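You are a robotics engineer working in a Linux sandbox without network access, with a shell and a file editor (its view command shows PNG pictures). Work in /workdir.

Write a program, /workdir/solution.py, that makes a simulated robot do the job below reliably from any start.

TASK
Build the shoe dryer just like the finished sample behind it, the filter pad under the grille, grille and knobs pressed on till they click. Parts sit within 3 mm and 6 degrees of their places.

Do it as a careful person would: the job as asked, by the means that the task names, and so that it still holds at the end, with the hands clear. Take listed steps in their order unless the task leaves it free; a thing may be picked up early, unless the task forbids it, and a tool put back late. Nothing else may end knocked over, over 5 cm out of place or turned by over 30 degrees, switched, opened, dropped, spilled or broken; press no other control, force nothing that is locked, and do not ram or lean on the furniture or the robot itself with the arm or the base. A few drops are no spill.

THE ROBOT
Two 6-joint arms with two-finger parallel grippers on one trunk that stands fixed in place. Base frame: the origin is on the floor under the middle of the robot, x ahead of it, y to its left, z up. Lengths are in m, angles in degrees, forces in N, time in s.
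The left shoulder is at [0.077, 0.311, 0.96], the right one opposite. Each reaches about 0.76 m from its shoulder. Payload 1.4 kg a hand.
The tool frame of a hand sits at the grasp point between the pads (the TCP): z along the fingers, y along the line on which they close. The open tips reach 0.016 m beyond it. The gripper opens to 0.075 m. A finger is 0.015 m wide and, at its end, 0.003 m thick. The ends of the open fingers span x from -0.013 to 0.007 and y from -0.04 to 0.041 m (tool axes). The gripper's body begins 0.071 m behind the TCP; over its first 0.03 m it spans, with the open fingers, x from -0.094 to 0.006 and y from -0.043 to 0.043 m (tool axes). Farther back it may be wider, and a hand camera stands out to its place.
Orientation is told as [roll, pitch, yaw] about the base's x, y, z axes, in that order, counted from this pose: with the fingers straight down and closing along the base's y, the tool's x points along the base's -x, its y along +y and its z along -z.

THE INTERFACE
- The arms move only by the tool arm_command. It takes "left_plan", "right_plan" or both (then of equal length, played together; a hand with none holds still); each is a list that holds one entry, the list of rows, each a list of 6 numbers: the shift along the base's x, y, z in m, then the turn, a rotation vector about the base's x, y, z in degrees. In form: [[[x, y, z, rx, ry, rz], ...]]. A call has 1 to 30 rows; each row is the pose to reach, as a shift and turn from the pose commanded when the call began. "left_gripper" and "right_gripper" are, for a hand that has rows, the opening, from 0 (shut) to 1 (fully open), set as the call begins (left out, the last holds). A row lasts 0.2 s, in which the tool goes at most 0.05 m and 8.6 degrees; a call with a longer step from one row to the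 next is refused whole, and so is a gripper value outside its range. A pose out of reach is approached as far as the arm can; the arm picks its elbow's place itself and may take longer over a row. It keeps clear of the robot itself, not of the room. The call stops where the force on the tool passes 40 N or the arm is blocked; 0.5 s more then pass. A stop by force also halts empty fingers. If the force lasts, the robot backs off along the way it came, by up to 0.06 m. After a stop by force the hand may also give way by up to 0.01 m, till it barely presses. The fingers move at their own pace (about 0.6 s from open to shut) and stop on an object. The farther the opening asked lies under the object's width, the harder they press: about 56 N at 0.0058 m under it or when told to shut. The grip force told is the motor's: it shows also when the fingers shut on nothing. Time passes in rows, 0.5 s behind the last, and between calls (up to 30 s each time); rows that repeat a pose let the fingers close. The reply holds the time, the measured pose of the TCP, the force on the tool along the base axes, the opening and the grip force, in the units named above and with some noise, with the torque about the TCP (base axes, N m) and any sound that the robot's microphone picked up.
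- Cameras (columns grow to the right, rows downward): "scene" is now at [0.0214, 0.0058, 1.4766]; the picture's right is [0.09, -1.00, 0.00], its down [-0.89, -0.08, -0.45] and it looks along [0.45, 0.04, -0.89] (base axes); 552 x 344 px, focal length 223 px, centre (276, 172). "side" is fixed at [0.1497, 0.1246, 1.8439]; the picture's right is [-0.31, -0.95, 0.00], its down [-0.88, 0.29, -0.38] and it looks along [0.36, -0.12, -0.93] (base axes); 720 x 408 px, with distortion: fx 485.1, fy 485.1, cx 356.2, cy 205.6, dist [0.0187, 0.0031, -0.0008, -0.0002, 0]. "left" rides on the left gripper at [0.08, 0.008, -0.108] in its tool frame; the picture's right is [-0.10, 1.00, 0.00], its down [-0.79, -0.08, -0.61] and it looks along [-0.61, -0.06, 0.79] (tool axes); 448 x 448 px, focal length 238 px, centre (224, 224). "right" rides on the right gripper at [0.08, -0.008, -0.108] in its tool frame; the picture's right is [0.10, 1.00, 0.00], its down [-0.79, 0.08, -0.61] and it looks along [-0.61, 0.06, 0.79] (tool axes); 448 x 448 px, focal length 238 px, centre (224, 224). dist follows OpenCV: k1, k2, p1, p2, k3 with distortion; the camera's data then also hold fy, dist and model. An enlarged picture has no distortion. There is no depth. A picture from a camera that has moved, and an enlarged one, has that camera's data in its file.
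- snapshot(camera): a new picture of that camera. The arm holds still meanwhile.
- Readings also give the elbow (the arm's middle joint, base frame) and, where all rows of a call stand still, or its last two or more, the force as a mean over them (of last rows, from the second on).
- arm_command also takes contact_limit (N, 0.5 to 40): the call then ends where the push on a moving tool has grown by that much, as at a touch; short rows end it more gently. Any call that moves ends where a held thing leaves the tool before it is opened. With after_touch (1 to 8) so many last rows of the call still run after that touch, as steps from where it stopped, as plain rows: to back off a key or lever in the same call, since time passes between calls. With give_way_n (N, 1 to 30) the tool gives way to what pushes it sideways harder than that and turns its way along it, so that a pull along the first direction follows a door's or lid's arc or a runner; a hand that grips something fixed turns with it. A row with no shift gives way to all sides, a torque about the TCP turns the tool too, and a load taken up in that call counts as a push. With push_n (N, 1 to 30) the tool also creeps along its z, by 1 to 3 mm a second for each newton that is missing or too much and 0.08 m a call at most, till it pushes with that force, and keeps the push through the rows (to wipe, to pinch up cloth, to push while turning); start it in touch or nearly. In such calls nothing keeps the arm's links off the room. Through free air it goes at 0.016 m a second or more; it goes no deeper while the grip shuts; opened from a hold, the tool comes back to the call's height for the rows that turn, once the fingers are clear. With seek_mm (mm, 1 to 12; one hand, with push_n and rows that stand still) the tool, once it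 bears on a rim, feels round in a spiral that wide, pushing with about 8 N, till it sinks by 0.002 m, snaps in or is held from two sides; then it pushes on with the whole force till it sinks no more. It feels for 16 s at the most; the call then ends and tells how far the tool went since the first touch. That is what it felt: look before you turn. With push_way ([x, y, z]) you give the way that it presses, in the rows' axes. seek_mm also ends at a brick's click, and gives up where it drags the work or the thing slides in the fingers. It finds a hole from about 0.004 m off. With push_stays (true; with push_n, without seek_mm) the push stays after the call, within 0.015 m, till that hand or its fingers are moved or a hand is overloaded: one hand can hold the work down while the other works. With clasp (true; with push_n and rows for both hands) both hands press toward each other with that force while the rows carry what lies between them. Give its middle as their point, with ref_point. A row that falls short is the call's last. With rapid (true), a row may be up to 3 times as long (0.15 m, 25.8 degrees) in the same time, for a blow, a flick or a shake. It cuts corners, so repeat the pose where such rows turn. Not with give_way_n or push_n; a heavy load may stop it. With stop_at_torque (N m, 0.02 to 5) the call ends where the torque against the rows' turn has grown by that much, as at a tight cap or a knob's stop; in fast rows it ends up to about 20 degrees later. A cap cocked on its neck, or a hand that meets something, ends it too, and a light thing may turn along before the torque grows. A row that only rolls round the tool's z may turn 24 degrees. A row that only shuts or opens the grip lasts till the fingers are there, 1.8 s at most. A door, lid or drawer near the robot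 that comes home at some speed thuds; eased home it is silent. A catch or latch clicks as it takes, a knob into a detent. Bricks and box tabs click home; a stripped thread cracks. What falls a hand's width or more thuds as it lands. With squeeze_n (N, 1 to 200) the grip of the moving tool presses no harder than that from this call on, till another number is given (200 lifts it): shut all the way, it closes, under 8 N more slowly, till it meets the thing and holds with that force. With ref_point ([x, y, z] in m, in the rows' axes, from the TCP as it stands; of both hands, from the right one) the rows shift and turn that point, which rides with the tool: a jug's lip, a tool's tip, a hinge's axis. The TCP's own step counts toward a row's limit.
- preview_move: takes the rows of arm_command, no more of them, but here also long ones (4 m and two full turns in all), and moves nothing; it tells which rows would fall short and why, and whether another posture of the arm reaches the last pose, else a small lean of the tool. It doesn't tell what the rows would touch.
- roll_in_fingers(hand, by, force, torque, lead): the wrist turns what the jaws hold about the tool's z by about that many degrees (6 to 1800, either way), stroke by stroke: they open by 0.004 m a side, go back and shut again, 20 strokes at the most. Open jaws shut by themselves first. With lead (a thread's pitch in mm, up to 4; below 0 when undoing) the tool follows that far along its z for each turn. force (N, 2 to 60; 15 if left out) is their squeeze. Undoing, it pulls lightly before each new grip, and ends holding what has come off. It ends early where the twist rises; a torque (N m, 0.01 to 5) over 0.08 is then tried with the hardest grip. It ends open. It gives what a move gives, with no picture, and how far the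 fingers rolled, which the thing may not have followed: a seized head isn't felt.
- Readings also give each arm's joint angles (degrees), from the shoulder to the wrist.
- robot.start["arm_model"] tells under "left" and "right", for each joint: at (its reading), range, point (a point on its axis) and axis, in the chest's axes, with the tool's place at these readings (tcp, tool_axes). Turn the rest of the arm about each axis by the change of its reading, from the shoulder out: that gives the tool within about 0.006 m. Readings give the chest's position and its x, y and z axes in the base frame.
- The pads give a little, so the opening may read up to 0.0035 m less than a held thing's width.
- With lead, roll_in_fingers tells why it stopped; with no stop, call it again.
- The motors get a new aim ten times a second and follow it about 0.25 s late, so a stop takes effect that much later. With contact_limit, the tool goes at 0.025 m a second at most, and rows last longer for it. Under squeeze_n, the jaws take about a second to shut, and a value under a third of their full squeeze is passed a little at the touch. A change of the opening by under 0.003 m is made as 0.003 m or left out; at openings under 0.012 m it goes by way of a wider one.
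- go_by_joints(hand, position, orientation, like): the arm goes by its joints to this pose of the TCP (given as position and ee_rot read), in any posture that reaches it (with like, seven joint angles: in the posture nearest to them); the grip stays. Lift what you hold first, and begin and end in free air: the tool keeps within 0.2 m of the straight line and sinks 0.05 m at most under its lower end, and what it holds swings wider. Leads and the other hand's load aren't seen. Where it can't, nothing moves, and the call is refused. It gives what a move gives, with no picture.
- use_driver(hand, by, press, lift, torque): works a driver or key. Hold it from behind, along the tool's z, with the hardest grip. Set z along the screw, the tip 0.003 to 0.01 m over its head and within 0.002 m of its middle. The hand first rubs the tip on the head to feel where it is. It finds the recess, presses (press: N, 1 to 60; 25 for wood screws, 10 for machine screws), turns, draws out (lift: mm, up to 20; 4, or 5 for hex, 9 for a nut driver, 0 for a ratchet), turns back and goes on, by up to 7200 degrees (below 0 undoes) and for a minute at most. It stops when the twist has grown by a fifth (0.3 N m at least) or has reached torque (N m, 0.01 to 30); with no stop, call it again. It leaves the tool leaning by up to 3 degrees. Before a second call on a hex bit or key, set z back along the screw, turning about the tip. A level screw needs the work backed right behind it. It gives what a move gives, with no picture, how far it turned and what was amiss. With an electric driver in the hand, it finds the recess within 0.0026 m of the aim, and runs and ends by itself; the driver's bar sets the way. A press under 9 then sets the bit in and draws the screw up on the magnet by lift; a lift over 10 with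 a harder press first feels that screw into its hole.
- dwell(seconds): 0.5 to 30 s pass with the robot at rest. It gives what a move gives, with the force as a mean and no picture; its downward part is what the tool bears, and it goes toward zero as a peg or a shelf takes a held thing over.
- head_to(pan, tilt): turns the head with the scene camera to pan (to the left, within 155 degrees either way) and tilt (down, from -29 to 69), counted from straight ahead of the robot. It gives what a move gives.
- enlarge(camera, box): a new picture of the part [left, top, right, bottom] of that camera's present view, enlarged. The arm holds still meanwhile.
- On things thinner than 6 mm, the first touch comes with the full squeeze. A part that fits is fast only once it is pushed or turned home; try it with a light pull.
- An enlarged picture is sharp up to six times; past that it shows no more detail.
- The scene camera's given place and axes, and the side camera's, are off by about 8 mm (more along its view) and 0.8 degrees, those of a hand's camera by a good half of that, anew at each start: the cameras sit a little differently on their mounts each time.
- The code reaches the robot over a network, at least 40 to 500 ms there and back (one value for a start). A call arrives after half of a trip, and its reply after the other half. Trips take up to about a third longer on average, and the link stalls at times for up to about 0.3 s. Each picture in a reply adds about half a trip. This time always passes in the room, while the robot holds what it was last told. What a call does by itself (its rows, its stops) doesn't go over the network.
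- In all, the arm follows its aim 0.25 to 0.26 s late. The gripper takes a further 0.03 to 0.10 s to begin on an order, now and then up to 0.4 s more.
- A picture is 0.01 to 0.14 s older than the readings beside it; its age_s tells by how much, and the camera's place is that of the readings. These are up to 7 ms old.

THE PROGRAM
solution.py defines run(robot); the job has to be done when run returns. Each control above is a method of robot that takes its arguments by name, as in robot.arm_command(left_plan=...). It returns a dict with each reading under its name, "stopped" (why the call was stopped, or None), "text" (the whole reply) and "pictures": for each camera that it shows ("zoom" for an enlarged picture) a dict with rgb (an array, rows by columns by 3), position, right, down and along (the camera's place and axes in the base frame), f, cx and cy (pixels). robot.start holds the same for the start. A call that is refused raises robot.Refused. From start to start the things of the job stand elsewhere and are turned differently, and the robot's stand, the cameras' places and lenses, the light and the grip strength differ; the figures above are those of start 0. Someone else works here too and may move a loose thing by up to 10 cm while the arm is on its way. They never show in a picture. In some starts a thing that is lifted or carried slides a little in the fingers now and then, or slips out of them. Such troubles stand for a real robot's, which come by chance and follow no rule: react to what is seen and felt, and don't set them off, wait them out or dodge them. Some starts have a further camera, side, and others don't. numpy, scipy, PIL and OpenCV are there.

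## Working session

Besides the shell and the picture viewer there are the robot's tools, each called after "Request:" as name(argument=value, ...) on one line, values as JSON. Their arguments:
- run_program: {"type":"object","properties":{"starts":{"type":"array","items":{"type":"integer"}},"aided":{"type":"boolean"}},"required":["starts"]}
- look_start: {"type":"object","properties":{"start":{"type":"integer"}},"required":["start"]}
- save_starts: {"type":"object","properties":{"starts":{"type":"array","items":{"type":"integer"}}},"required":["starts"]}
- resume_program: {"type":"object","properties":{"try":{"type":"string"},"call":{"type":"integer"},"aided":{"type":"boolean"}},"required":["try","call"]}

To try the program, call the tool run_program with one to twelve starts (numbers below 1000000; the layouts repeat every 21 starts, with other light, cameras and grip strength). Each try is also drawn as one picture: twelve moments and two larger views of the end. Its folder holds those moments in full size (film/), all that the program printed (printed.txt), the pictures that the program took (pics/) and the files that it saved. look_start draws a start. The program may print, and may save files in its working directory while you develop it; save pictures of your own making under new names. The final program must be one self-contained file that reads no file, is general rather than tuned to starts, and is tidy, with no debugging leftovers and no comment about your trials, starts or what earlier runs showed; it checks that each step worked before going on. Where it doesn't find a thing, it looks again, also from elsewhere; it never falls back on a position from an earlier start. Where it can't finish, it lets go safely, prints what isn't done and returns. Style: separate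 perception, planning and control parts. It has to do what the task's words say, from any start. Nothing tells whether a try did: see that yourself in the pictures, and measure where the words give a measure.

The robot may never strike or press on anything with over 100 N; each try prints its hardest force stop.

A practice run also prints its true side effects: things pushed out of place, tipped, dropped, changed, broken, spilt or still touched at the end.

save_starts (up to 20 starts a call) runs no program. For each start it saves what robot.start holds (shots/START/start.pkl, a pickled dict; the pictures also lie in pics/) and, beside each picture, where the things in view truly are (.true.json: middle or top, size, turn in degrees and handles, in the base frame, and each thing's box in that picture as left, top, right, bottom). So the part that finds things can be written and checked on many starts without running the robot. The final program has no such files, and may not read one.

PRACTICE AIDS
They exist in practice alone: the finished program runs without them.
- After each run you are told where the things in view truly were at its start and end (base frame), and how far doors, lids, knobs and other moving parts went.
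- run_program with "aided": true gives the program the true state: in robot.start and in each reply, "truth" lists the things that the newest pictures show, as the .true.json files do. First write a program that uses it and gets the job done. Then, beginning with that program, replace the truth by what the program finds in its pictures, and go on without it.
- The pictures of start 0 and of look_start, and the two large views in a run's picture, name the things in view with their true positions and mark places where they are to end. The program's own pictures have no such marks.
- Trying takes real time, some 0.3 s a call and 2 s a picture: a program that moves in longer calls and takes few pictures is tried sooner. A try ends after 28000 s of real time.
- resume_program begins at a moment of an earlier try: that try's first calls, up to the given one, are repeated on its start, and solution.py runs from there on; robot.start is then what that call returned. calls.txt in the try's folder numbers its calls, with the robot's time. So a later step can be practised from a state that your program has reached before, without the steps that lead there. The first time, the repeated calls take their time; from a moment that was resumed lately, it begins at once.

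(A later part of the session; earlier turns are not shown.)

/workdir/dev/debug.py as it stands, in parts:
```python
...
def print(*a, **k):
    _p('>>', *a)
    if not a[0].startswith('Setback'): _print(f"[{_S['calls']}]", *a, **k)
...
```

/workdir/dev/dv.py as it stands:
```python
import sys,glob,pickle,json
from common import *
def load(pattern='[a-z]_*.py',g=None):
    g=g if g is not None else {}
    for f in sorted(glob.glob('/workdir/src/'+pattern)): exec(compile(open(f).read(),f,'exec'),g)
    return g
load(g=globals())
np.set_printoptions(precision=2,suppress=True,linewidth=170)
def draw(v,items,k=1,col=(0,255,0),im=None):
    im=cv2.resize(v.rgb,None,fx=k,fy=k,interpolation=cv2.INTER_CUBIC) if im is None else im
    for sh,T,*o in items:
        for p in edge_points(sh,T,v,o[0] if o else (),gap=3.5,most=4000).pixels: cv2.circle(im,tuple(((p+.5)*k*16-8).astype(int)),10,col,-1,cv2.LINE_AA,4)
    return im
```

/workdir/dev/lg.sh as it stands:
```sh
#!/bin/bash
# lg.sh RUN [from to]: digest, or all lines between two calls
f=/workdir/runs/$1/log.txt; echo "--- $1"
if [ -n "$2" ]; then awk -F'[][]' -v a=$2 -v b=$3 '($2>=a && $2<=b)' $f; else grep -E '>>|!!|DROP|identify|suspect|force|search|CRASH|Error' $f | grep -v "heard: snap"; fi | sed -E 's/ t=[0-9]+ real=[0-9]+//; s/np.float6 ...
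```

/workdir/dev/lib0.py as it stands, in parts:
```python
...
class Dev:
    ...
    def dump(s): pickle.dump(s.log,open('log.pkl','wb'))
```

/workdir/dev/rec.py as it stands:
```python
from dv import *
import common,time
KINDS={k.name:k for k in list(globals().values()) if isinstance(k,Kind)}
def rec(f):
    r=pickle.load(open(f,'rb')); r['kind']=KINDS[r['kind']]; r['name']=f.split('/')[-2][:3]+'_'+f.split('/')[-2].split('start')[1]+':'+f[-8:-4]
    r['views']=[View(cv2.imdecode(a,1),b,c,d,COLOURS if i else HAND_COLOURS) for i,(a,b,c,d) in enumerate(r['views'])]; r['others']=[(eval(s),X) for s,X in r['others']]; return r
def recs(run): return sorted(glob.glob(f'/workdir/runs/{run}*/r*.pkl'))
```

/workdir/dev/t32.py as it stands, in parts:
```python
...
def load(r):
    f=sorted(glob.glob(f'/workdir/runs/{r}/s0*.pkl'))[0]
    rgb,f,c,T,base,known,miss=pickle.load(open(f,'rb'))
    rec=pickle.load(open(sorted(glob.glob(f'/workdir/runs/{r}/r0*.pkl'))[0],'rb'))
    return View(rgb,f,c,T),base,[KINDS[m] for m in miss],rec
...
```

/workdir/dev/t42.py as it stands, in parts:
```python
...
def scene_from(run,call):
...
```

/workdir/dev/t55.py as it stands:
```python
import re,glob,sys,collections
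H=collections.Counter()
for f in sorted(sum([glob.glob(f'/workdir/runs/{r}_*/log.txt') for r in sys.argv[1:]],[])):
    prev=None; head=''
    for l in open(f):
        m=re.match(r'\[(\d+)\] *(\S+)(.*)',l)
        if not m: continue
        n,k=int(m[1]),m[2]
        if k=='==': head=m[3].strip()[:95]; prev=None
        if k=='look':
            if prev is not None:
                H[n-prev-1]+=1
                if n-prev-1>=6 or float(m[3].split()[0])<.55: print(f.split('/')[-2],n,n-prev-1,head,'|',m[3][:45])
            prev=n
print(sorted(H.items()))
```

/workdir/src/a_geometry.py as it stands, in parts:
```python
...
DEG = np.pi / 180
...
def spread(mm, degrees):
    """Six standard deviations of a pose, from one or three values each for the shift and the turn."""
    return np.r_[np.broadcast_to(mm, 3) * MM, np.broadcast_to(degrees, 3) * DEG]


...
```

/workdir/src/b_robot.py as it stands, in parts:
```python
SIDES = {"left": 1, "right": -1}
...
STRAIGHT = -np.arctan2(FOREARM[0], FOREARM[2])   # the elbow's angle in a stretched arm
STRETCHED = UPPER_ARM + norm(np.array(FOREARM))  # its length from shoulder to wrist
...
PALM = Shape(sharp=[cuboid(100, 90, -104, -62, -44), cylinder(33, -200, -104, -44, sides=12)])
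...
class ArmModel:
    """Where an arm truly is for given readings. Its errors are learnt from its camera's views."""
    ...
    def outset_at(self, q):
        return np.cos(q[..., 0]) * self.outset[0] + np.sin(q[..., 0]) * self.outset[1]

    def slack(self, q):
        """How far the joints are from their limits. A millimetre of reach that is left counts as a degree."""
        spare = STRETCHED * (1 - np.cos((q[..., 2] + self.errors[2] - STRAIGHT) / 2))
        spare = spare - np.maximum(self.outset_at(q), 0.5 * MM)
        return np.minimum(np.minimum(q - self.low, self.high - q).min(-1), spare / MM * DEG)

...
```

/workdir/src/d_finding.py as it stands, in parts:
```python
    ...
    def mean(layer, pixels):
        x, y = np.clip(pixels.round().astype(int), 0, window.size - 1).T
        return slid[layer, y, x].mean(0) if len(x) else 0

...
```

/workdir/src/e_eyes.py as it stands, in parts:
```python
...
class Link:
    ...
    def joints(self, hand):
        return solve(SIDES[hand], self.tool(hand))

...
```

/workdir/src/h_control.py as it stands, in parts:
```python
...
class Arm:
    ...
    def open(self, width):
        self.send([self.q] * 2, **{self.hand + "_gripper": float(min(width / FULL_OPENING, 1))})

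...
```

Request:
run_program(starts=[49,56,63,64,65,66,67,68,69,70,71,72], aided=true)

```text
start 49: the program ran to its end; ended at 1393 s after 753 calls; force stops 0; side effects: none; picture: runs/039_start49/film.png
truly, at the start (base frame, m): long duct middle [0.678, 0.13, 0.807], turned 3.0 degrees; long duct middle [0.476, -0.239, 0.807], turned -57.0 degrees; short duct middle [0.5, -0.039, 0.787], turned -170.0 degrees; short duct middle [0.476, -0.587, 0.787], turned 136.0 degrees; shoe nozzle middle [0.646, -0.448, 0.763], turned -75.0 degrees; shoe nozzle middle [0.533, 0.125, 0.763], turned 63.0 degrees; mitten nozzle middle [0.409, -0.186, 0.769], turned -127.0 degrees; mitten nozzle middle [0.557, -0.465, 0.769], turned 88.0 degrees; filter pad middle [0.57, -0.395, 0.749], turned -121.0 degrees; cedar block middle [0.484, -0.31, 0.762], turned -50.0 degrees; filter grille middle [0.459, -0.118, 0.746], turned -1.0 degrees; heat knob middle [0.57, 0.061, 0.749], turned -97.0 degrees; timer knob middle [0.477, -0.518, 0.749], turned 89.0 degrees; dryer base middle [0.62, -0.12, 0.771], turned -90.0 degrees
truly, at the end (base frame, m): long duct middle [0.65, -0.089, 0.837], turned -90.0 degrees; long duct middle [0.65, -0.027, 0.837], turned -90.0 degrees; short duct middle [0.65, -0.151, 0.817], turned 90.0 degrees; short duct middle [0.65, -0.213, 0.817], turned 90.0 degrees; shoe nozzle middle [0.64, -0.026, 0.913], turned -90.0 degrees; shoe nozzle middle [0.64, -0.089, 0.913], turned -90.0 degrees; mitten nozzle middle [0.651, -0.214, 0.879], turned -90.0 degrees; mitten nozzle middle [0.65, -0.15, 0.879], turned 90.0 degrees; filter pad middle [0.588, -0.051, 0.779], turned -90.0 degrees; cedar block middle [0.588, -0.12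, 0.792], turned -90.0 degrees; filter grille middle [0.588, -0.05, 0.796], turned 90.0 degrees; heat knob middle [0.588, -0.168, 0.8], turned -156.0 degrees; timer knob middle [0.588, -0.218, 0.8], turned -114.0 degrees
[753] end t=1391 real=1096 cpu=80 444MB
[753] The shoe dryer is built.

start 56: the program ran to its end; ended at 1590 s after 767 calls; force stops 0; side effects: none; picture: runs/039_start56/film.png
truly, at the start (base frame, m): long duct middle [0.534, 0.258, 0.807], turned 27.0 degrees; long duct middle [0.492, -0.115, 0.807], turned -114.0 degrees; short duct middle [0.756, 0.151, 0.787], turned -85.0 degrees; short duct middle [0.47, -0.047, 0.787], turned 48.0 degrees; shoe nozzle middle [0.783, -0.239, 0.763], turned -56.0 degrees; shoe nozzle middle [0.563, 0.149, 0.763], turned -175.0 degrees; mitten nozzle middle [0.578, 0.38, 0.769], turned 163.0 degrees; mitten nozzle middle [0.693, -0.255, 0.769], turned -91.0 degrees; filter pad middle [0.47, -0.193, 0.749], turned 143.0 degrees; cedar block middle [0.544, -0.346, 0.762], turned 106.0 degrees; filter grille middle [0.461, 0.044, 0.746], turned -21.0 degrees; heat knob middle [0.519, 0.329, 0.749], turned 29.0 degrees; timer knob middle [0.533, -0.419, 0.749], turned -145.0 degrees
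truly, at the end (base frame, m): long duct middle [0.65, 0.073, 0.837], turned 90.0 degrees; long duct middle [0.65, 0.011, 0.837], turned -90.0 degrees; short duct middle [0.65, -0.113, 0.817], turned -90.0 degrees; short duct middle [0.651, -0.051, 0.817], turned 90.0 degrees; shoe nozzle middle [0.64, 0.011, 0.913], turned -90.0 degrees; shoe nozzle middle [0.64, 0.072, 0.913], turned -90.0 degrees; mitten nozzle middle [0.65, -0.051, 0.879], turned 91.0 degrees; mitten nozzle middle [0.65, -0.112, 0.879], turned -90.0 degrees; filter pad middle [0.588, 0.049, 0.779], turned 90.0 degrees; cedar block middle [0.589, -0.02, 0.792], turned 90.0 degrees; filter grille middle [0.588, 0.05, 0.796], turned 90.0 degrees; heat knob middle [0.588, -0.068, 0.8], turned 29.0 degrees; timer knob middle [0.588, -0.118, 0.8], turned -25.0 degrees
[767] end t=1587 real=1130 cpu=73 340MB
[767] The shoe dryer is built.

start 63: the program ran to its end; ended at 1163 s after 625 calls; force stops 0; side effects: none; picture: runs/039_start63/film.png
truly, at the start (base frame, m): long duct middle [0.531, 0.485, 0.807], turned 52.0 degrees; long duct middle [0.343, -0.328, 0.807], turned -67.0 degrees; short duct middle [0.517, 0.231, 0.787], turned -39.0 degrees; short duct middle [0.558, -0.366, 0.787], turned 82.0 degrees; shoe nozzle middle [0.549, -0.191, 0.763], turned 82.0 degrees; shoe nozzle middle [0.576, 0.348, 0.763], turned 89.0 degrees; mitten nozzle middle [0.627, 0.24, 0.769], turned 59.0 degrees; mitten nozzle middle [0.472, -0.196, 0.769], turned 73.0 degrees; filter pad middle [0.395, -0.033, 0.749], turned -42.0 degrees; cedar block middle [0.61, -0.271, 0.762], turned 17.0 degrees; filter grille middle [0.384, 0.065, 0.746], turned -172.0 degrees; heat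 knob middle [0.375, 0.139, 0.749], turned -58.0 degrees; timer knob middle [0.339, -0.163, 0.749], turned -98.0 degrees
truly, at the end (base frame, m): long duct middle [0.55, 0.123, 0.837], turned 90.0 degrees; long duct middle [0.55, 0.061, 0.837], turned -90.0 degrees; short duct middle [0.55, -0.001, 0.817], turned -90.0 degrees; short duct middle [0.55, -0.063, 0.817], turned 90.0 degrees; shoe nozzle middle [0.54, 0.122, 0.913], turned -90.0 degrees; shoe nozzle middle [0.54, 0.061, 0.913], turned -90.0 degrees; mitten nozzle middle [0.55, -0.002, 0.879], turned 90.0 degrees; mitten nozzle middle [0.551, -0.062, 0.879], turned 91.0 degrees; filter pad middle [0.488, 0.1, 0.779], turned 91.0 degrees; cedar block middle [0.488, 0.03, 0.792], turned 90.0 degrees; filter grille middle [0.488, 0.1, 0.796], turned 90.0 degrees; heat knob middle [0.488, -0.018, 0.8], turned 61.0 degrees; timer knob middle [0.488, -0.068, 0.8], turned -175.0 degrees
[625] end t=1160 real=922 cpu=67 463MB
[625] The shoe dryer is built.

start 64: the program ran to its end; ended at 1140 s after 706 calls; force stops 0; side effects: none; picture: runs/039_start64/film.png
truly, at the start (base frame, m): long duct middle [0.731, -0.032, 0.807], turned 176.0 degrees; long duct middle [0.5, -0.426, 0.807], turned 123.0 degrees; short duct middle [0.516, 0.075, 0.787], turned 144.0 degrees; short duct middle [0.575, -0.4, 0.787], turned -18.0 degrees; shoe nozzle middle [0.4, -0.144, 0.763], turned 53.0 degrees; shoe nozzle middle [0.628, 0.01, 0.763], turned 89.0 degrees; mitten nozzle middle [0.532, 0.223, 0.769], turned 91.0 degrees; mitten nozzle middle [0.512, -0.517, 0.769], turned 162.0 degrees; filter pad middle [0.499, -0.353, 0.749], turned -103.0 degrees; cedar block middle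 [0.441, -0.204, 0.762], turned -100.0 degrees; filter grille middle [0.424, -0.032, 0.746], turned -158.0 degrees; heat knob middle [0.47, 0.166, 0.749], turned -86.0 degrees; timer knob middle [0.428, -0.33, 0.749], turned 34.0 degrees; dryer base middle [0.57, -0.17, 0.771], turned -90.0 degrees; folded football shirt middle [0.525, 0.707, 0.791], turned -90.0 degrees; folded football shirt middle [0.52, 0.708, 0.771], turned -89.0 degrees
truly, at the end (base frame, m): long duct middle [0.6, -0.139, 0.837], turned 90.0 degrees; long duct middle [0.6, -0.077, 0.837], turned 90.0 degrees; short duct middle [0.6, -0.201, 0.817], turned 90.0 degrees; short duct middle [0.6, -0.263, 0.817], turned -90.0 degrees; shoe nozzle middle [0.59, -0.077, 0.913], turned -90.0 degrees; shoe nozzle middle [0.59, -0.139, 0.913], turned -90.0 degrees; mitten nozzle middle [0.601, -0.264, 0.879], turned 90.0 degrees; mitten nozzle middle [0.601, -0.201, 0.879], turned 90.0 degrees; filter pad middle [0.538, -0.1, 0.779], turned 90.0 degrees; cedar block middle [0.538, -0.17, 0.792], turned -90.0 degrees; filter grille middle [0.538, -0.1, 0.796], turned -90.0 degrees; heat knob middle [0.538, -0.218, 0.8], turned 151.0 degrees; timer knob middle [0.538, -0.268, 0.8], turned 19.0 degrees
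[706] end t=1139 real=945 cpu=75 467MB
[706] The shoe dryer is built.

start 65: the program ran to its end; ended at 1015 s after 645 calls; force stops 0; side effects: none; picture: runs/039_start65/film.png
truly, at the start (base frame, m): long duct middle [0.535, 0.164, 0.807], turned 29.0 degrees; long duct middle [0.408, -0.321, 0.807], turned -117.0 degrees; short duct middle [0.329, -0.134, 0.787], turned -147.0 degrees; short duct middle [0.601, -0.424, 0.787], turned -107.0 degrees; shoe nozzle middle [0.648, -0.069, 0.763], turned -3.0 degrees; shoe nozzle middle [0.452, 0.297, 0.763], turned 113.0 degrees; mitten nozzle middle [0.552, 0.104, 0.769], turned -99.0 degrees; mitten nozzle middle [0.33, -0.322, 0.769], turned 100.0 degrees; filter pad middle [0.488, -0.313, 0.749], turned 62.0 degrees; cedar block middle [0.472, -0.388, 0.762], turned 135.0 degrees; filter grille middle [0.395, -0.036, 0.746], turned -49.0 degrees; heat knob middle [0.388, 0.13, 0.749], turned -100.0 degrees; timer knob middle [0.501, -0.5, 0.749], turned 22.0 degrees; dryer base middle [0.52, -0.12, 0.771], turned -90.0 degrees; folded football shirt middle [0.475, 0.757, 0.791], turned -90.0 degrees
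truly, at the end (base frame, m): long duct middle [0.55, -0.089, 0.837], turned -90.0 degrees; long duct middle [0.55, -0.027, 0.837], turned -90.0 degrees; short duct middle [0.55, -0.151, 0.817], turned 90.0 degrees; short duct middle [0.55, -0.213, 0.817], turned -90.0 degrees; shoe nozzle middle [0.54, -0.027, 0.913], turned -90.0 degrees; shoe nozzle middle [0.54, -0.089, 0.913], turned -90.0 degrees; mitten nozzle middle [0.551, -0.212, 0.879], turned -90.0 degrees; mitten nozzle middle [0.551, -0.151, 0.879], turned 90.0 degrees; filter pad middle [0.488, -0.05, 0.779], turned 90.0 degrees; cedar block middle [0.488, -0.12, 0.792], turned 90.0 degrees; filter grille middle [0.488, -0.05, 0.796], turned -90.0 degrees; heat knob middle [0.488, -0.168, 0.8], turned -173.0 degrees; timer knob middle [0.488, -0.218, 0.8], turned 21.0 degrees
[645] end t=1015 real=859 cpu=84 530MB
[645] The shoe dryer is built.

start 66: the program ran to its end; ended at 1068 s after 725 calls; force stops 0; side effects: none; picture: runs/039_start66/film.png
truly, at the start (base frame, m): long duct middle [0.352, 0.632, 0.807], turned -75.0 degrees; long duct middle [0.431, 0.295, 0.807], turned 52.0 degrees; short duct middle [0.307, 0.584, 0.787], turned -113.0 degrees; short duct middle [0.579, 0.231, 0.787], turned -157.0 degrees; shoe nozzle middle [0.603, 0.516, 0.763], turned -144.0 degrees; shoe nozzle middle [0.189, 0.635, 0.763], turned -51.0 degrees; mitten nozzle middle [0.528, 0.506, 0.769], turned 113.0 degrees; mitten nozzle middle [0.655, 0.237, 0.769], turned -39.0 degrees; filter pad middle [0.485, 0.238, 0.749], turned 161.0 degrees; cedar block middle [0.75, 0.187, 0.762], turned -84.0 degrees; filter grille middle [0.33, 0.353, 0.746], turned -175.0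 degrees; heat knob middle [0.129, 0.666, 0.749], turned -23.0 degrees; timer knob middle [0.555, 0.044, 0.749], turned 83.0 degrees; dryer base middle [0.417, 0.46, 0.771], turned -45.0 degrees
truly, at the end (base frame, m): long duct middle [0.417, 0.502, 0.837], turned -45.0 degrees; long duct middle [0.373, 0.547, 0.837], turned 135.0 degrees; short duct middle [0.504, 0.415, 0.817], turned 135.0 degrees; short duct middle [0.461, 0.459, 0.817], turned 135.0 degrees; shoe nozzle middle [0.41, 0.495, 0.913], turned -45.0 degrees; shoe nozzle middle [0.365, 0.54, 0.913], turned -46.0 degrees; mitten nozzle middle [0.505, 0.416, 0.879], turned -45.0 degrees; mitten nozzle middle [0.461, 0.46, 0.879], turned -45.0 degrees; filter pad middle [0.345, 0.486, 0.779], turned -45.0 degrees; cedar block middle [0.395, 0.437, 0.792], turned -45.0 degrees; filter grille middle [0.345, 0.486, 0.796], turned 135.0 degrees; heat knob middle [0.429, 0.403, 0.8], turned 129.0 degrees; timer knob middle [0.464, 0.368, 0.8], turned 56.0 degrees
[725] end t=1067 real=975 cpu=81 457MB
[725] The shoe dryer is built.

start 67: the program ran to its end; ended at 935 s after 558 calls; force stops 0; side effects: none; picture: runs/039_start67/film.png
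truly, at the start (base frame, m): long duct middle [0.476, 0.162, 0.807], turned 35.0 degrees; long duct middle [0.353, -0.19, 0.807], turned -18.0 degrees; short duct middle [0.549, 0.289, 0.787], turned -102.0 degrees; short duct middle [0.635, -0.023, 0.787], turned -17.0 degrees; shoe nozzle middle [0.477, -0.33, 0.763], turned 10.0 degrees; shoe nozzle middle [0.344, 0.372, 0.763], turned -169.0 degrees; mitten nozzle middle [0.677, 0.094, 0.769], turned 171.0 degrees; mitten nozzle middle [0.489, -0.396, 0.769], turned -73.0 degrees; filter pad middle [0.395, -0.062, 0.749], turned -34.0 degrees; cedar block middle [0.624, -0.312, 0.762], turned -148.0 degrees; filter grille middle [0.363, 0.094, 0.746], turned -10.0 degrees; heat knob middle [0.425, 0.327, 0.749], turned -124.0 degrees; timer knob middle [0.389, -0.418, 0.749], turned -35.0 degrees
truly, at the end (base frame, m): long duct middle [0.55, 0.073, 0.837], turned 90.0 degrees; long duct middle [0.55, 0.011, 0.837], turned 90.0 degrees; short duct middle [0.55, -0.051, 0.817], turned -90.0 degrees; short duct middle [0.55, -0.113, 0.817], turned -90.0 degrees; shoe nozzle middle [0.54, 0.011, 0.913], turned -90.0 degrees; shoe nozzle middle [0.54, 0.072, 0.913], turned -90.0 degrees; mitten nozzle middle [0.551, -0.112, 0.879], turned -90.0 degrees; mitten nozzle middle [0.551, -0.051, 0.879], turned -90.0 degrees; filter pad middle [0.488, 0.05, 0.779], turned 90.0 degrees; cedar block middle [0.488, -0.02, 0.792], turned -90.0 degrees; filter grille middle [0.488, 0.05, 0.796], turned -90.0 degrees; heat knob middle [0.488, -0.068, 0.8], turned -171.0 degrees; timer knob middle [0.488, -0.118, 0.8], turned -22.0 degrees
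[558] end t=933 real=782 cpu=66 558MB
[558] The shoe dryer is built.

start 68: the program ran to its end; ended at 1586 s after 732 calls; force stops 0; side effects: none; picture: runs/039_start68/film.png
truly, at the start (base frame, m): long duct middle [0.705, 0.023, 0.807], turned -23.0 degrees; long duct middle [0.589, -0.271, 0.807], turned 8.0 degrees; short duct middle [0.581, 0.153, 0.787], turned -2.0 degrees; short duct middle [0.361, -0.432, 0.787], turned -110.0 degrees; shoe nozzle middle [0.419, -0.137, 0.763], turned 161.0 degrees; shoe nozzle middle [0.57, 0.336, 0.763], turned -40.0 degrees; mitten nozzle middle [0.623, 0.228, 0.769], turned 160.0 degrees; mitten nozzle middle [0.431, -0.469, 0.769], turned -160.0 degrees; filter pad middle [0.483, -0.297, 0.749], turned 39.0 degrees; cedar block middle [0.372, -0.325, 0.762], turned -143.0 degrees; filter grille middle [0.409, -0.016, 0.746], turned 6.0 degrees; heat knob middle [0.482, 0.232, 0.749], turned -113.0 degrees; timer knob middle [0.484, -0.366, 0.749], turned 54.0 degrees; dryer base middle [0.57, -0.07, 0.771], turned -90.0 degrees
truly, at the end (base frame, m): long duct middle [0.6, -0.039, 0.837], turned -90.0 degrees; long duct middle [0.6, 0.022, 0.837], turned 90.0 degrees; short duct middle [0.6, -0.163, 0.817], turned -90.0 degrees; short duct middle [0.6, -0.101, 0.817], turned -90.0 degrees; shoe nozzle middle [0.59, 0.022, 0.913], turned -90.0 degrees; shoe nozzle middle [0.589, -0.039, 0.913], turned -91.0 degrees; mitten nozzle middle [0.601, -0.162, 0.879], turned 90.0 degrees; mitten nozzle middle [0.6, -0.1, 0.879], turned -90.0 degrees; filter pad middle [0.538, 0.0, 0.779], turned 90.0 degrees; cedar block middle [0.538, -0.07, 0.792], turned -90.0 degrees;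 filter grille middle [0.538, 0.0, 0.796], turned 90.0 degrees; heat knob middle [0.538, -0.118, 0.8], turned -67.0 degrees; timer knob middle [0.538, -0.168, 0.8], turned -157.0 degrees
[732] end t=1582 real=1185 cpu=84 297MB
[732] The shoe dryer is built.

start 69: the program ran to its end; ended at 1154 s after 642 calls; force stops 0; side effects: none; picture: runs/039_start69/film.png
truly, at the start (base frame, m): long duct middle [0.483, 0.321, 0.807], turned 66.0 degrees; long duct middle [0.305, -0.135, 0.807], turned 111.0 degrees; short duct middle [0.43, 0.357, 0.787], turned 128.0 degrees; short duct middle [0.683, -0.212, 0.787], turned -165.0 degrees; shoe nozzle middle [0.502, -0.347, 0.763], turned 130.0 degrees; shoe nozzle middle [0.506, 0.213, 0.763], turned -79.0 degrees; mitten nozzle middle [0.43, 0.425, 0.769], turned -100.0 degrees; mitten nozzle middle [0.51, -0.209, 0.769], turned -100.0 degrees; filter pad middle [0.393, -0.251, 0.749], turned 129.0 degrees; cedar block middle [0.457, -0.287, 0.762], turned 15.0 degrees; filter grille middle [0.337, 0.039, 0.746], turned -69.0 degrees; heat knob middle [0.336, 0.221, 0.749], turned -86.0 degrees; timer knob middle [0.402, -0.494, 0.749], turned -142.0 degrees; dryer base middle [0.52, -0.02, 0.771], turned -90.0 degrees
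truly, at the end (base frame, m): long duct middle [0.55, 0.073, 0.837], turned 90.0 degrees; long duct middle [0.55, 0.011, 0.837], turned 90.0 degrees; short duct middle [0.55, -0.113, 0.817], turned 90.0 degrees; short duct middle [0.55, -0.051, 0.817], turned -90.0 degrees; shoe nozzle middle [0.54, 0.011, 0.913], turned -90.0 degrees; shoe nozzle middle [0.54, 0.072, 0.913], turned -90.0 degrees; mitten nozzle middle [0.55, -0.112, 0.879], turned -90.0 degrees; mitten nozzle middle [0.55, -0.051, 0.879], turned -90.0 degrees; filter pad middle [0.488, 0.05, 0.779], turned 90.0 degrees; cedar block middle [0.488, -0.02, 0.792], turned 90.0 degrees; filter grille middle [0.488, 0.05, 0.796], turned -90.0 degrees; heat knob middle [0.488, -0.068, 0.8], turned -40.0 degrees; timer knob middle [0.488, -0.118, 0.8], turned 145.0 degrees
[642] end t=1151 real=944 cpu=75 515MB
[642] The shoe dryer is built.

start 70: the program ran to its end; ended at 1098 s after 714 calls; force stops 0; side effects: none; picture: runs/039_start70/film.png
truly, at the start (base frame, m): long duct middle [0.678, 0.13, 0.807], turned 3.0 degrees; long duct middle [0.476, -0.239, 0.807], turned -57.0 degrees; short duct middle [0.5, -0.039, 0.787], turned -170.0 degrees; short duct middle [0.476, -0.587, 0.787], turned 136.0 degrees; shoe nozzle middle [0.646, -0.448, 0.763], turned -75.0 degrees; shoe nozzle middle [0.533, 0.125, 0.763], turned 63.0 degrees; mitten nozzle middle [0.409, -0.186, 0.769], turned -127.0 degrees; mitten nozzle middle [0.557, -0.465, 0.769], turned 88.0 degrees; filter pad middle [0.57, -0.395, 0.749], turned -121.0 degrees; cedar block middle [0.484, -0.31, 0.762], turned -50.0 degrees; filter grille middle [0.459, -0.118, 0.746], turned -1.0 degrees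; heat knob middle [0.57, 0.061, 0.749], turned -97.0 degrees; timer knob middle [0.477, -0.518, 0.749], turned 89.0 degrees
truly, at the end (base frame, m): long duct middle [0.65, -0.089, 0.837], turned -90.0 degrees; long duct middle [0.65, -0.027, 0.837], turned -90.0 degrees; short duct middle [0.65, -0.213, 0.817], turned 90.0 degrees; short duct middle [0.65, -0.151, 0.817], turned 90.0 degrees; shoe nozzle middle [0.64, -0.026, 0.913], turned -90.0 degrees; shoe nozzle middle [0.64, -0.089, 0.913], turned -90.0 degrees; mitten nozzle middle [0.65, -0.151, 0.879], turned -90.0 degrees; mitten nozzle middle [0.651, -0.212, 0.879], turned 90.0 degrees; filter pad middle [0.588, -0.051, 0.779], turned -90.0 degrees; cedar block middle [0.588, -0.12, 0.792], turned -89.0 degrees; filter grille middle [0.588, -0.05, 0.796], turned 90.0 degrees; heat knob middle [0.588, -0.168, 0.8], turned -159.0 degrees; timer knob middle [0.588, -0.218, 0.8], turned 143.0 degrees
[714] end t=1097 real=960 cpu=83 473MB
[714] The shoe dryer is built.

start 71: the program ran to its end; ended at 1063 s after 632 calls; force stops 0; side effects: none; picture: runs/039_start71/film.png
truly, at the start (base frame, m): long duct middle [0.691, 0.027, 0.807], turned 70.0 degrees; long duct middle [0.563, -0.488, 0.807], turned 125.0 degrees; short duct middle [0.357, -0.282, 0.787], turned -119.0 degrees; short duct middle [0.602, -0.307, 0.787], turned -95.0 degrees; shoe nozzle middle [0.263, -0.284, 0.763], turned -107.0 degrees; shoe nozzle middle [0.491, 0.091, 0.763], turned -38.0 degrees; mitten nozzle middle [0.476, -0.021, 0.769], turned -32.0 degrees; mitten nozzle middle [0.352, -0.452, 0.769], turned 171.0 degrees; filter pad middle [0.325, -0.379, 0.749], turned -138.0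 degrees; cedar block middle [0.492, -0.487, 0.762], turned -61.0 degrees; filter grille middle [0.346, -0.116, 0.746], turned 13.0 degrees; heat knob middle [0.35, -0.031, 0.749], turned 45.0 degrees; timer knob middle [0.294, -0.508, 0.749], turned -102.0 degrees; dryer base middle [0.47, -0.27, 0.771], turned -90.0 degrees
truly, at the end (base frame, m): long duct middle [0.5, -0.239, 0.837], turned 90.0 degrees; long duct middle [0.5, -0.177, 0.837], turned 90.0 degrees; short duct middle [0.5, -0.301, 0.817], turned 90.0 degrees; short duct middle [0.5, -0.363, 0.817], turned -90.0 degrees; shoe nozzle middle [0.49, -0.239, 0.913], turned -90.0 degrees; shoe nozzle middle [0.49, -0.176, 0.913], turned -90.0 degrees; mitten nozzle middle [0.5, -0.363, 0.879], turned -90.0 degrees; mitten nozzle middle [0.501, -0.302, 0.879], turned -90.0 degrees; filter pad middle [0.438, -0.2, 0.779], turned -90.0 degrees; cedar block middle [0.438, -0.27, 0.792], turned 90.0 degrees; filter grille middle [0.438, -0.2, 0.796], turned -90.0 degrees; heat knob middle [0.438, -0.318, 0.8], turned 0.0 degrees; timer knob middle [0.438, -0.368, 0.8], turned -120.0 degrees; folded football shirt middle [0.425, 0.607, 0.791], turned -90.0 degrees; folded football shirt middle [0.42, 0.608, 0.771], turned -89.0 degrees; folded football shirt middle [0.419, 0.603, 0.75], turned -91.0 degrees
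[632] end t=1061 real=901 cpu=85 406MB
[632] The shoe dryer is built.

start 72: the program ran to its end; ended at 1003 s after 588 calls; force stops 0; side effects: none; picture: runs/039_start72/film.png
truly, at the start (base frame, m): long duct middle [0.517, 0.505, 0.807], turned -90.0 degrees; long duct middle [0.633, 0.008, 0.807], turned 172.0 degrees; short duct middle [0.503, 0.346, 0.787], turned 96.0 degrees; short duct middle [0.336, -0.191, 0.787], turned 139.0 degrees; shoe nozzle middle [0.73, -0.105, 0.763], turned 175.0 degrees; shoe nozzle middle [0.361, 0.254, 0.763], turned -152.0 degrees; mitten nozzle middle [0.63, 0.075, 0.769], turned -67.0 degrees; mitten nozzle middle [0.373, -0.255, 0.769], turned 8.0 degrees; filter pad middle [0.375, -0.067, 0.749], turned 11.0 degrees; cedar block middle [0.503, -0.171, 0.762], turned -36.0 degrees; filter grille middle [0.344, 0.142, 0.746], turned -110.0 degrees; heat knob middle [0.378, 0.457, 0.749], turned 149.0 degrees; timer knob middle [0.314, -0.284, 0.749], turned 164.0 degrees; dryer base middle [0.52, 0.08, 0.771], turned -90.0 degrees
truly, at the end (base frame, m): long duct middle [0.55, 0.173, 0.837], turned -90.0 degrees; long duct middle [0.55, 0.111, 0.837], turned 90.0 degrees; short duct middle [0.55, 0.049, 0.817], turned 91.0 degrees; short duct middle [0.55, -0.013, 0.817], turned 90.0 degrees; shoe nozzle middle [0.54, 0.11, 0.913], turned -90.0 degrees; shoe nozzle middle [0.54, 0.173, 0.913], turned -90.0 degrees; mitten nozzle middle [0.551, -0.012, 0.879], turned -90.0 degrees; mitten nozzle middle [0.55, 0.049, 0.879], turned 91.0 degrees; filter pad middle [0.488, 0.149, 0.779], turned -90.0 degrees; cedar block middle [0.488, 0.08, 0.792], turned 90.0 degrees; filter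 grille middle [0.488, 0.15, 0.796], turned 90.0 degrees; heat knob middle [0.488, 0.032, 0.8], turned -136.0 degrees; timer knob middle [0.488, -0.018, 0.8], turned 179.0 degrees
[588] end t=1002 real=831 cpu=62 323MB
[588] The shoe dryer is built.
```

```bash
cd /workdir && for r in runs/039_*; do echo "-- $r: $(grep -c '==' $r/log.txt) moves; $(grep forces $r/log.txt | cut -d' ' -f2-)"; grep -E 'Setback|stopped|identify|suspect|CRASH|failed|   force|\] force' $r/log.txt | cut -c1-150; done; python3 dev/t55.py 039
```

```text
-- runs/039_start49: 17 moves; forces [1.3 2.6 5.8 6.7]
[48] identify filter pad 0.76 at [557.9 -394.2 749.5] tilt 1 e[-1.8 0.9 0.7] t0 15s
[52] identify timer knob 0.85 at [465.1 -517.3 747.7] tilt 0 e[-1.1 0.4 -1.1] t0 3s
[753] forces [1.3 2.6 5.8 6.7]
-- runs/039_start56: 18 moves; forces [1.5 4.3 6.8 8.]
[415] >> Setback: the fingers don't get round the short duct.
[430] >> Setback: the short duct stands otherwise than planned.
[767] forces [1.5 4.3 6.8 8.]
-- runs/039_start63: 16 moves; forces [1.2 2.7 6.4 7.5]
[18] calib view failed (0.5399495363235474, 332)
[625] forces [1.2 2.7 6.4 7.5]
-- runs/039_start64: 18 moves; forces [1.2 3.3 6. 8.3]
[706] forces [1.2 3.3 6. 8.3]
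-- runs/039_start65: 18 moves; forces [1.2 2.8 6.6 7.3]
[645] forces [1.2 2.8 6.6 7.3]
-- runs/039_start66: 16 moves; forces [1.3 3. 7.9 9.7]
[665] >> Setback: the shoe nozzle doesn't go home.
[725] forces [1.3 3. 7.9 9.7]
-- runs/039_start67: 15 moves; forces [1.2 2.9 7.5 8.8]
[558] forces [1.2 2.9 7.5 8.8]
-- runs/039_start68: 17 moves; forces [1.2 2.8 5.5 7.6]
[46] identify shoe nozzle 0.85 at [411.2 -134. 760.1] tilt 0 e[-5.4 3.7 -0.1] t0 12s
[50] identify filter pad 0.81 at [478.4 -298.9 747.] tilt 0 e[-3.4 -1.7 0.8] t0 16s
[54] identify cedar block 0.88 at [366.3 -325.6 757.3] tilt 1 e[-4.6 0.5 -1.9] t0 2s
[142] !! [] stopped in row 5 (right hand): the arm was blocked; the commanded pose is now the measured one
[142] >> Setback: the right arm was stopped (stopped in row 5 (right hand): the arm was blocked; the commanded pose is now the measured one).
[732] forces [1.2 2.8 5.5 7.6]
-- runs/039_start69: 16 moves; forces [1.2 2.6 6.6 8.8]
[642] forces [1.2 2.6 6.6 8.8]
-- runs/039_start70: 17 moves; forces [1.3 2.9 6.4 7.1]
[55] identify filter pad 0.75 at [561.5 -401. 740.1] tilt 1 e[-2.3 2. 0.5] t0 11s
[59] identify timer knob 0.80 at [469.8 -525.9 738.4] tilt 0 e[-0.7 -0.2 -1.2] t0 12s
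[128] >> Setback: the filter grille isn't where it was.
[140] identify filter grille 0.88 at [514.4 -361.9 736.8] tilt 1 e[-1.6 -0.1 0.3] t0 2s
[714] forces [1.3 2.9 6.4 7.1]
-- runs/039_start71: 15 moves; forces [1.1 2.2 5.2 5.8]
[53] identify short duct 0.92 at [599.4 -292.7 789.6] tilt 0 e[0.2 1.5 0.7] t0 2s
[57] identify long duct 0.86 at [560.2 -472.3 809.8] tilt 0 e[2.3 2.5 0.9] t0 5s
[97] >> Setback: the filter grille isn't where it was.
[109] identify filter grille 0.34 at [296.6 319.2 809.2] tilt 117 e[-97.3 370.6 61.2] t0 10s
[154] identify filter grille 0.92 at [386.9 -51.1 751.6] tilt 1 e[-2.4 1.4 3.7] t0 2s
[632] forces [1.1 2.2 5.2 5.8]
-- runs/039_start72: 15 moves; forces [1.3 2.5 5.6 7.8]
[588] forces [1.3 2.5 5.6 7.8]
039_start49 146 6 filter grille right seat cost 3.4 w 72 tilt 30>30 from [449.4 -420.5 739.8] to [579.6 -50.2 789 |  0.92 moved [0.6 0.5 0. -0. 0. 0.1] e[-1.5 -0
039_start56 377 7 short duct left table skewed cost 3.5 w 37 tilt 64>64 from [752.3 154. 744.9] to [696.1 282.7 7 |  0.84 moved [5.4 -0.9 0.3 0. 0.3 -0.] e[11.2 
039_start56 389 11 short duct left table skewed cost 3.5 w 37 tilt 64>64 from [752.3 154. 744.9] to [696.1 282.7 7 |  0.85 moved [7.8 -1. -0.3 0. 0.5 0.1] e[19.5 
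039_start56 396 6 short duct left table skewed cost 3.5 w 37 tilt 64>64 from [752.3 154. 744.9] to [696.1 282.7 7 |  0.86 moved [0.7 0.5 0.6 -0. 0. 0.] e[20.2 -2
039_start56 415 18 short duct left table skewed cost 3.5 w 37 tilt 64>64 from [752.3 154. 744.9] to [696.1 282.7 7 |  0.61 moved [4.3 -1.9 -1.2 -0. 0.3 -0.2] e[24
039_start65 88 2 shoe nozzle right table cost 2.1 w 47 tilt 40>40 from [646.2 -57.5 744.3] to [370.8 -212.1 744. |  0.49 moved [-0.5 -0.3 0.7 0.1 -0. -0.6] e[2.
039_start70 66 2 filter pad right seat cost 2.9 w 60 tilt 35>35 from [561.5 -401.1 731.] to [583.3 -58.1 760.6]  |  0.52 moved [-0.4 0.4 0.6 0.5 0.8 0.1] e[0.1 
039_start70 147 2 filter grille right seat cost 5.1 w 44 tilt -34>-35 from [514.3 -362. 730.9] to [583.3 -58.1 78 |  0.52 moved [-0.1 -0.7 0.3 0. -0. -0.1] e[-1.
[(1, 8), (2, 159), (3, 31), (4, 5), (5, 1), (6, 2), (7, 1), (11, 1), (18, 1)]
```

```bash
cd /workdir && grep -E 'calib|true base|tips' runs/039_start56/log.txt | cut -c1-230; W=170 dev/lg.sh 039_start56 360 480; cat > dev/t61.py <<'E'
from t42 import *
import sys
run=sys.argv[1]; calls=list(map(int,sys.argv[3:])); sc,M,part=scene_from(run,calls[0]); m=M['LR'.index(sys.argv[2])]
for x in M: x.outset=x.errors[9:11]-np.mean([o.drift for o in M],axis=0)
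print('outset',m.outset*1000,[o.drift*1000 for o in M])
for c in calls:
    r=rec(f'/workdir/runs/{run}/r{c:04d}.pkl'); T=[X for s,X in r['others'] if s is PALM][0]; q=m.joints(T)
    print(c,T[:3,3]*1000,q/DEG,'bend',round((q[2]-STRAIGHT)/DEG,1),'slack',round(m.slack(q)/DEG,1))
E
cd dev; python3 t61.py 039_start56 L $(ls ../runs/039_start56 | grep -E '^d0(3[6-9]|4[0-6]).*look' | cut -c3-5)
```

```text
[14] true base? [619.6 -20.3 790.] [0.4 0.3 -0. -0. -0. 0.]
[28] tips left (array([1.2, -0.4, 3.5]), array([0.2, 0.1, 2.]))
[28] calib left 7 res [0.6 0.7 0.5 0.1 0.1 0.1] [-0.2 -0.8 -1. -2.4 -0.3 -1.8 1.1 -0.2 -0.1 -21.8 9.3 2.8 0.1 -0.1 -0.1 -7.2 -7.6 -13.9 -0. 0.1 -0.2] [104.9 98.7 96.7]
[43] tips right (array([-1.3, 2.7, 0.5]), array([-0.1, 0.3, 1.]))
[43] calib right 7 res [0.8 0.6 0.3 0.1 0.3 0.3] [-0.8 -0.3 0.2 2. 2.3 -1.3 0.7 0.1 0. 0.6 4.3 4. -0.2 0.1 -0.3 -1.9 -1.9 4.7 -0.5 -0.3 -0.1] [104.1 99.9 96.3]
--- 039_start56
[362] == short duct left table skewed cost 3.5 w 37 tilt 64>64 from [752.3 154. 744.9] to [696.1 282.7 744.9]
[366] look 0.90 moved [0.2 -0.7 -1.3 0.2 0.2 1.4] e[0.9 -0.4 -1.3] t0 tool err 
[369] look 0.79 moved [4.4 -0.7 -1.1 -0. 0.3 0.5] e[5.6 -1.1 -2.4] t0 tool err [5.5 -0.4 0.1 0. 0.2 0.3]
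[377] look 0.84 moved [5.4 -0.9 0.3 0. 0.3 -0.] e[11.2 -2. -2.1] t0 tool err [6.3 -0.3 -1.4 0. 0.3 0.]
[389] look 0.85 moved [7.8 -1. -0.3 0. 0.5 0.1] e[19.5 -3. -2.4] t0 tool err [14.2 -1.9 -1.9 0. 0.7 -0.]
[396] look 0.86 moved [0.7 0.5 0.6 -0. 0. 0.] e[20.2 -2.5 -1.8] t0 tool err [14.9 -2.8 -0.4 -0.1 0.1 -0.]
[415] look 0.61 moved [4.3 -1.9 -1.2 -0. 0.3 -0.2] e[24.7 -4.4 -3.] t0 tool err [20. -5. 2.6 -0. 0.1 -0.4]
[415] >> Setback: the fingers don't get round the short duct.
[426] == short duct left table cost 5.1 w 32 tilt 73>75 from [768.7 157.7 742.] to [455.6 63.2 744.9]
[430] look 0.93 moved [-13.2 -2. 1.2 -0.2 -0.5 0.3] e[4.6 2.1 -1.7] t0 tool err 
[430] >> Setback: the short duct stands otherwise than planned.
[439] == short duct left table skewed cost 3.6 w 40 tilt 69>70 from [753.4 155.9 743.1] to [475.8 143.2 744.9]
[443] look 0.84 moved [-0.7 -3.2 0.1 0.2 0. -5.3] e[1.8 -1. -1.7] t0 tool err 
[446] look 0.75 moved [2.3 1.5 -0.8 0. -0.2 0.1] e[3.9 0.5 -2.5] t0 tool err [3.1 1.1 1. -0.2 -0.4 0.3]
[449] hold 0.73/0.75 [-0.4 -2.1 -1.2 0.2 -0.2 0.3] w 0.0388
[451] hold 0.79 [0.1 -0.1 -0. 0.3 -0.1 -0.1] w 0.0388
[462] == short duct right seat cost 1.3 w 32 tilt 40>40 from [483.4 142.2 744.9] to [645.4 -110.2 774.9]
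[466] look 0.91 moved [-1.6 2.3 0.8 -0. 0.6 -0.] e[-0.6 1.4 0.8] t0 tool err 
[469] look 0.87 moved [-0.1 -0.5 0.2 0.1 -0.1 -0.1] e[-0.8 0.8 1.] t0 tool err [0.5 -0.8 1.3 0.2 -0.2 -0.2]
[472] hold 0.91 [0.1 0. -0.3 0.1 -0.1 0.] w 0.0311
[476] seat 0.87 [-1.9 1.6 54.4 -0.1 0.5 -0.2] dhold [0.2 0. -0.2 0.5] e[0.8 -0.3 -0.6] t0
outset [-14.2   5.2] [array([-6.5,  5.1]), array([-8.8,  3.1])]
366 [714.1 163.5 870.9] [-11.8  62.3 -31.4  -0.8  -0.2   1.8] bend 44.9 slack 36.9
369 [744.4 154.4 818.2] [-12.4  79.6 -53.9   4.4   1.7   1. ] bend 22.3 slack 8.4
377 [749.4 153.4 820. ] [-12.4  83.2 -61.7   8.6   2.    0.8] bend 14.6 slack 3.1
389 [750.  154.1 820.5] [-12.3  83.9 -63.5   9.9   2.    0.8] bend 12.7 slack 2.2
396 [749.8 155.2 819.7] [-12.3  85.3 -66.7  12.3   2.    0.8] bend 9.6 slack 0.9
415 [751.  155.3 825.1] [-12.2  84.1 -64.7  10.9   1.9   0.7] bend 11.5 slack 1.7
430 [736.4 154.  867.1] [-16.1  68.7 -35.1 -12.1  18.6  -3.7] bend 41.1 slack 30.8
443 [716.8 171.3 870.7] [ -9.2  61.3 -24.5 -11.9  -8.9   4.6] bend 51.7 slack 44.5
446 [745.5 156.8 816.1] [ -8.9  78.5 -47.1  -5.5 -14.5   7.4] bend 29.1 slack 14.9
466 [470.2 115.4 875.3] [-32.7  50.8 -29.9  75.2  39.9 -92.1] bend 46.4 slack 12.8
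469 [479.5 139.7 809.3] [-29.5  53.2 -19.   59.9  39.7 -88. ] bend 57.3 slack 28.1
```

```bash
cd /workdir/dev && cat > t62.py <<'E'
from rec import *
import re,sys,os
np.set_printoptions(precision=1,suppress=True,linewidth=200)
rows=[]
for f in sorted(sum([glob.glob(f'/workdir/runs/{r}_*/log.txt') for r in sys.argv[1:]],[])):
    txt=open(f).read(); M={}
    for h,e in re.findall(r'calib (left|right) \d+ res \[.*?\] \[(.*?)\]',txt):
        m=ArmModel(SIDES[h],np.eye(4),0); m.errors=np.array(e.split(),float)*np.r_[[DEG]*9,spread(1,1),spread(1,1)]; M[h]=m
    if len(M)<2: continue
    for x in M.values(): x.outset=x.errors[9:11]-np.mean([o.drift for o in M.values()],axis=0)
    first=None
    for l in txt.split('\n'):
        g=re.match(r'\[(\d+)\] == .* (left|right) (seat|table)',l)
        if g: m=M[g[2]]; first=None
        g=re.match(r'\[(\d+)\] look (\S+) moved .*? e\[(.*?)\]',l)
        if g and float(g[2])>.6:
            r=pickle.load(open(f[:-7]+f'r{int(g[1]):04d}.pkl','rb')); T=[X for s,X in r['others'] if s=='PALM'][0]; q=m.joints(T); b=q[2]-STRAIGHT
            e=np.array(g[3].split(),float); rad=e[0]*np.cos(q[0])+e[1]*np.sin(q[0]); o=m.outset_at(q)
            if first is None: first=(b,rad)
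            elif b<33*DEG: rows.append((f.split('/')[-2],int(g[1]),o*1000,first[0]/DEG,b/DEG,m.errors[2]/DEG,rad-first[1]))
pickle.dump(rows,open('far.pkl','wb'))
S=STRETCHED*1000
for n,c,o,b0,b,e2,d in sorted(rows,key=lambda r:r[2]):
    p=lambda b:o*o/(2*S*np.sin(b*DEG/2)**2)
    if b<24: print(f'{n[:3]}_{n[9:]}:{c} o {o:.0f} bend {b0:.0f}>{b:.1f} e2 {e2:.1f} seen {d:.1f} model {p(b)-p(b0):.1f}')
E
python3 t62.py 027 028 029 030 031 039
```

```text
030_35:382 o -15 bend 45>11.7 e2 -1.2 seen 1.7 model 19.5
030_35:375 o -15 bend 45>18.7 e2 -1.2 seen 4.1 model 6.8
039_56:377 o -15 bend 45>14.6 e2 -1.0 seen 10.4 model 11.9
039_56:369 o -15 bend 45>22.3 e2 -1.0 seen 4.7 model 4.3
039_56:389 o -15 bend 45>12.7 e2 -1.0 seen 18.7 model 16.1
039_56:396 o -15 bend 45>9.6 e2 -1.0 seen 19.3 model 29.5
039_56:415 o -15 bend 45>11.5 e2 -1.0 seen 24.1 model 20.0
031_53:241 o -1 bend 39>17.6 e2 0.2 seen -0.0 model 0.0
027_32:194 o 4 bend 39>22.4 e2 0.5 seen -0.6 model 0.2
039_56:717 o 8 bend 37>8.6 e2 0.2 seen 3.1 model 10.9
039_56:719 o 8 bend 37>5.3 e2 0.2 seen 3.5 model 30.7
039_56:721 o 8 bend 37>6.1 e2 0.2 seen 3.1 model 22.5
039_56:723 o 8 bend 37>6.3 e2 0.2 seen 2.3 model 21.1
031_56:783 o 9 bend 40>22.9 e2 0.4 seen 0.2 model 1.3
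027_4:370 o 11 bend 32>23.4 e2 0.5 seen 0.4 model 1.4
027_9:606 o 18 bend 26>15.6 e2 -0.2 seen 5.0 model 10.7
027_9:701 o 18 bend 32>11.3 e2 -0.2 seen 5.9 model 28.8
027_9:789 o 18 bend 31>8.8 e2 -0.2 seen 6.8 model 49.9
027_9:680 o 19 bend 35>8.3 e2 -0.2 seen 7.6 model 60.8
027_9:825 o 19 bend 33>8.8 e2 -0.2 seen 7.1 model 52.5
027_9:735 o 19 bend 32>5.2 e2 -0.2 seen 8.8 model 159.2
027_9:742 o 19 bend 32>5.2 e2 -0.2 seen 13.6 model 159.3
027_9:757 o 19 bend 31>5.2 e2 -0.2 seen 8.7 model 159.1
027_9:808 o 19 bend 27>5.2 e2 -0.2 seen 10.3 model 161.3
027_9:775 o 19 bend 26>5.2 e2 -0.2 seen 14.1 model 160.9
027_9:720 o 19 bend 29>5.2 e2 -0.2 seen 11.6 model 162.5
027_33:456 o 22 bend 44>22.7 e2 -1.0 seen 10.5 model 9.1
```

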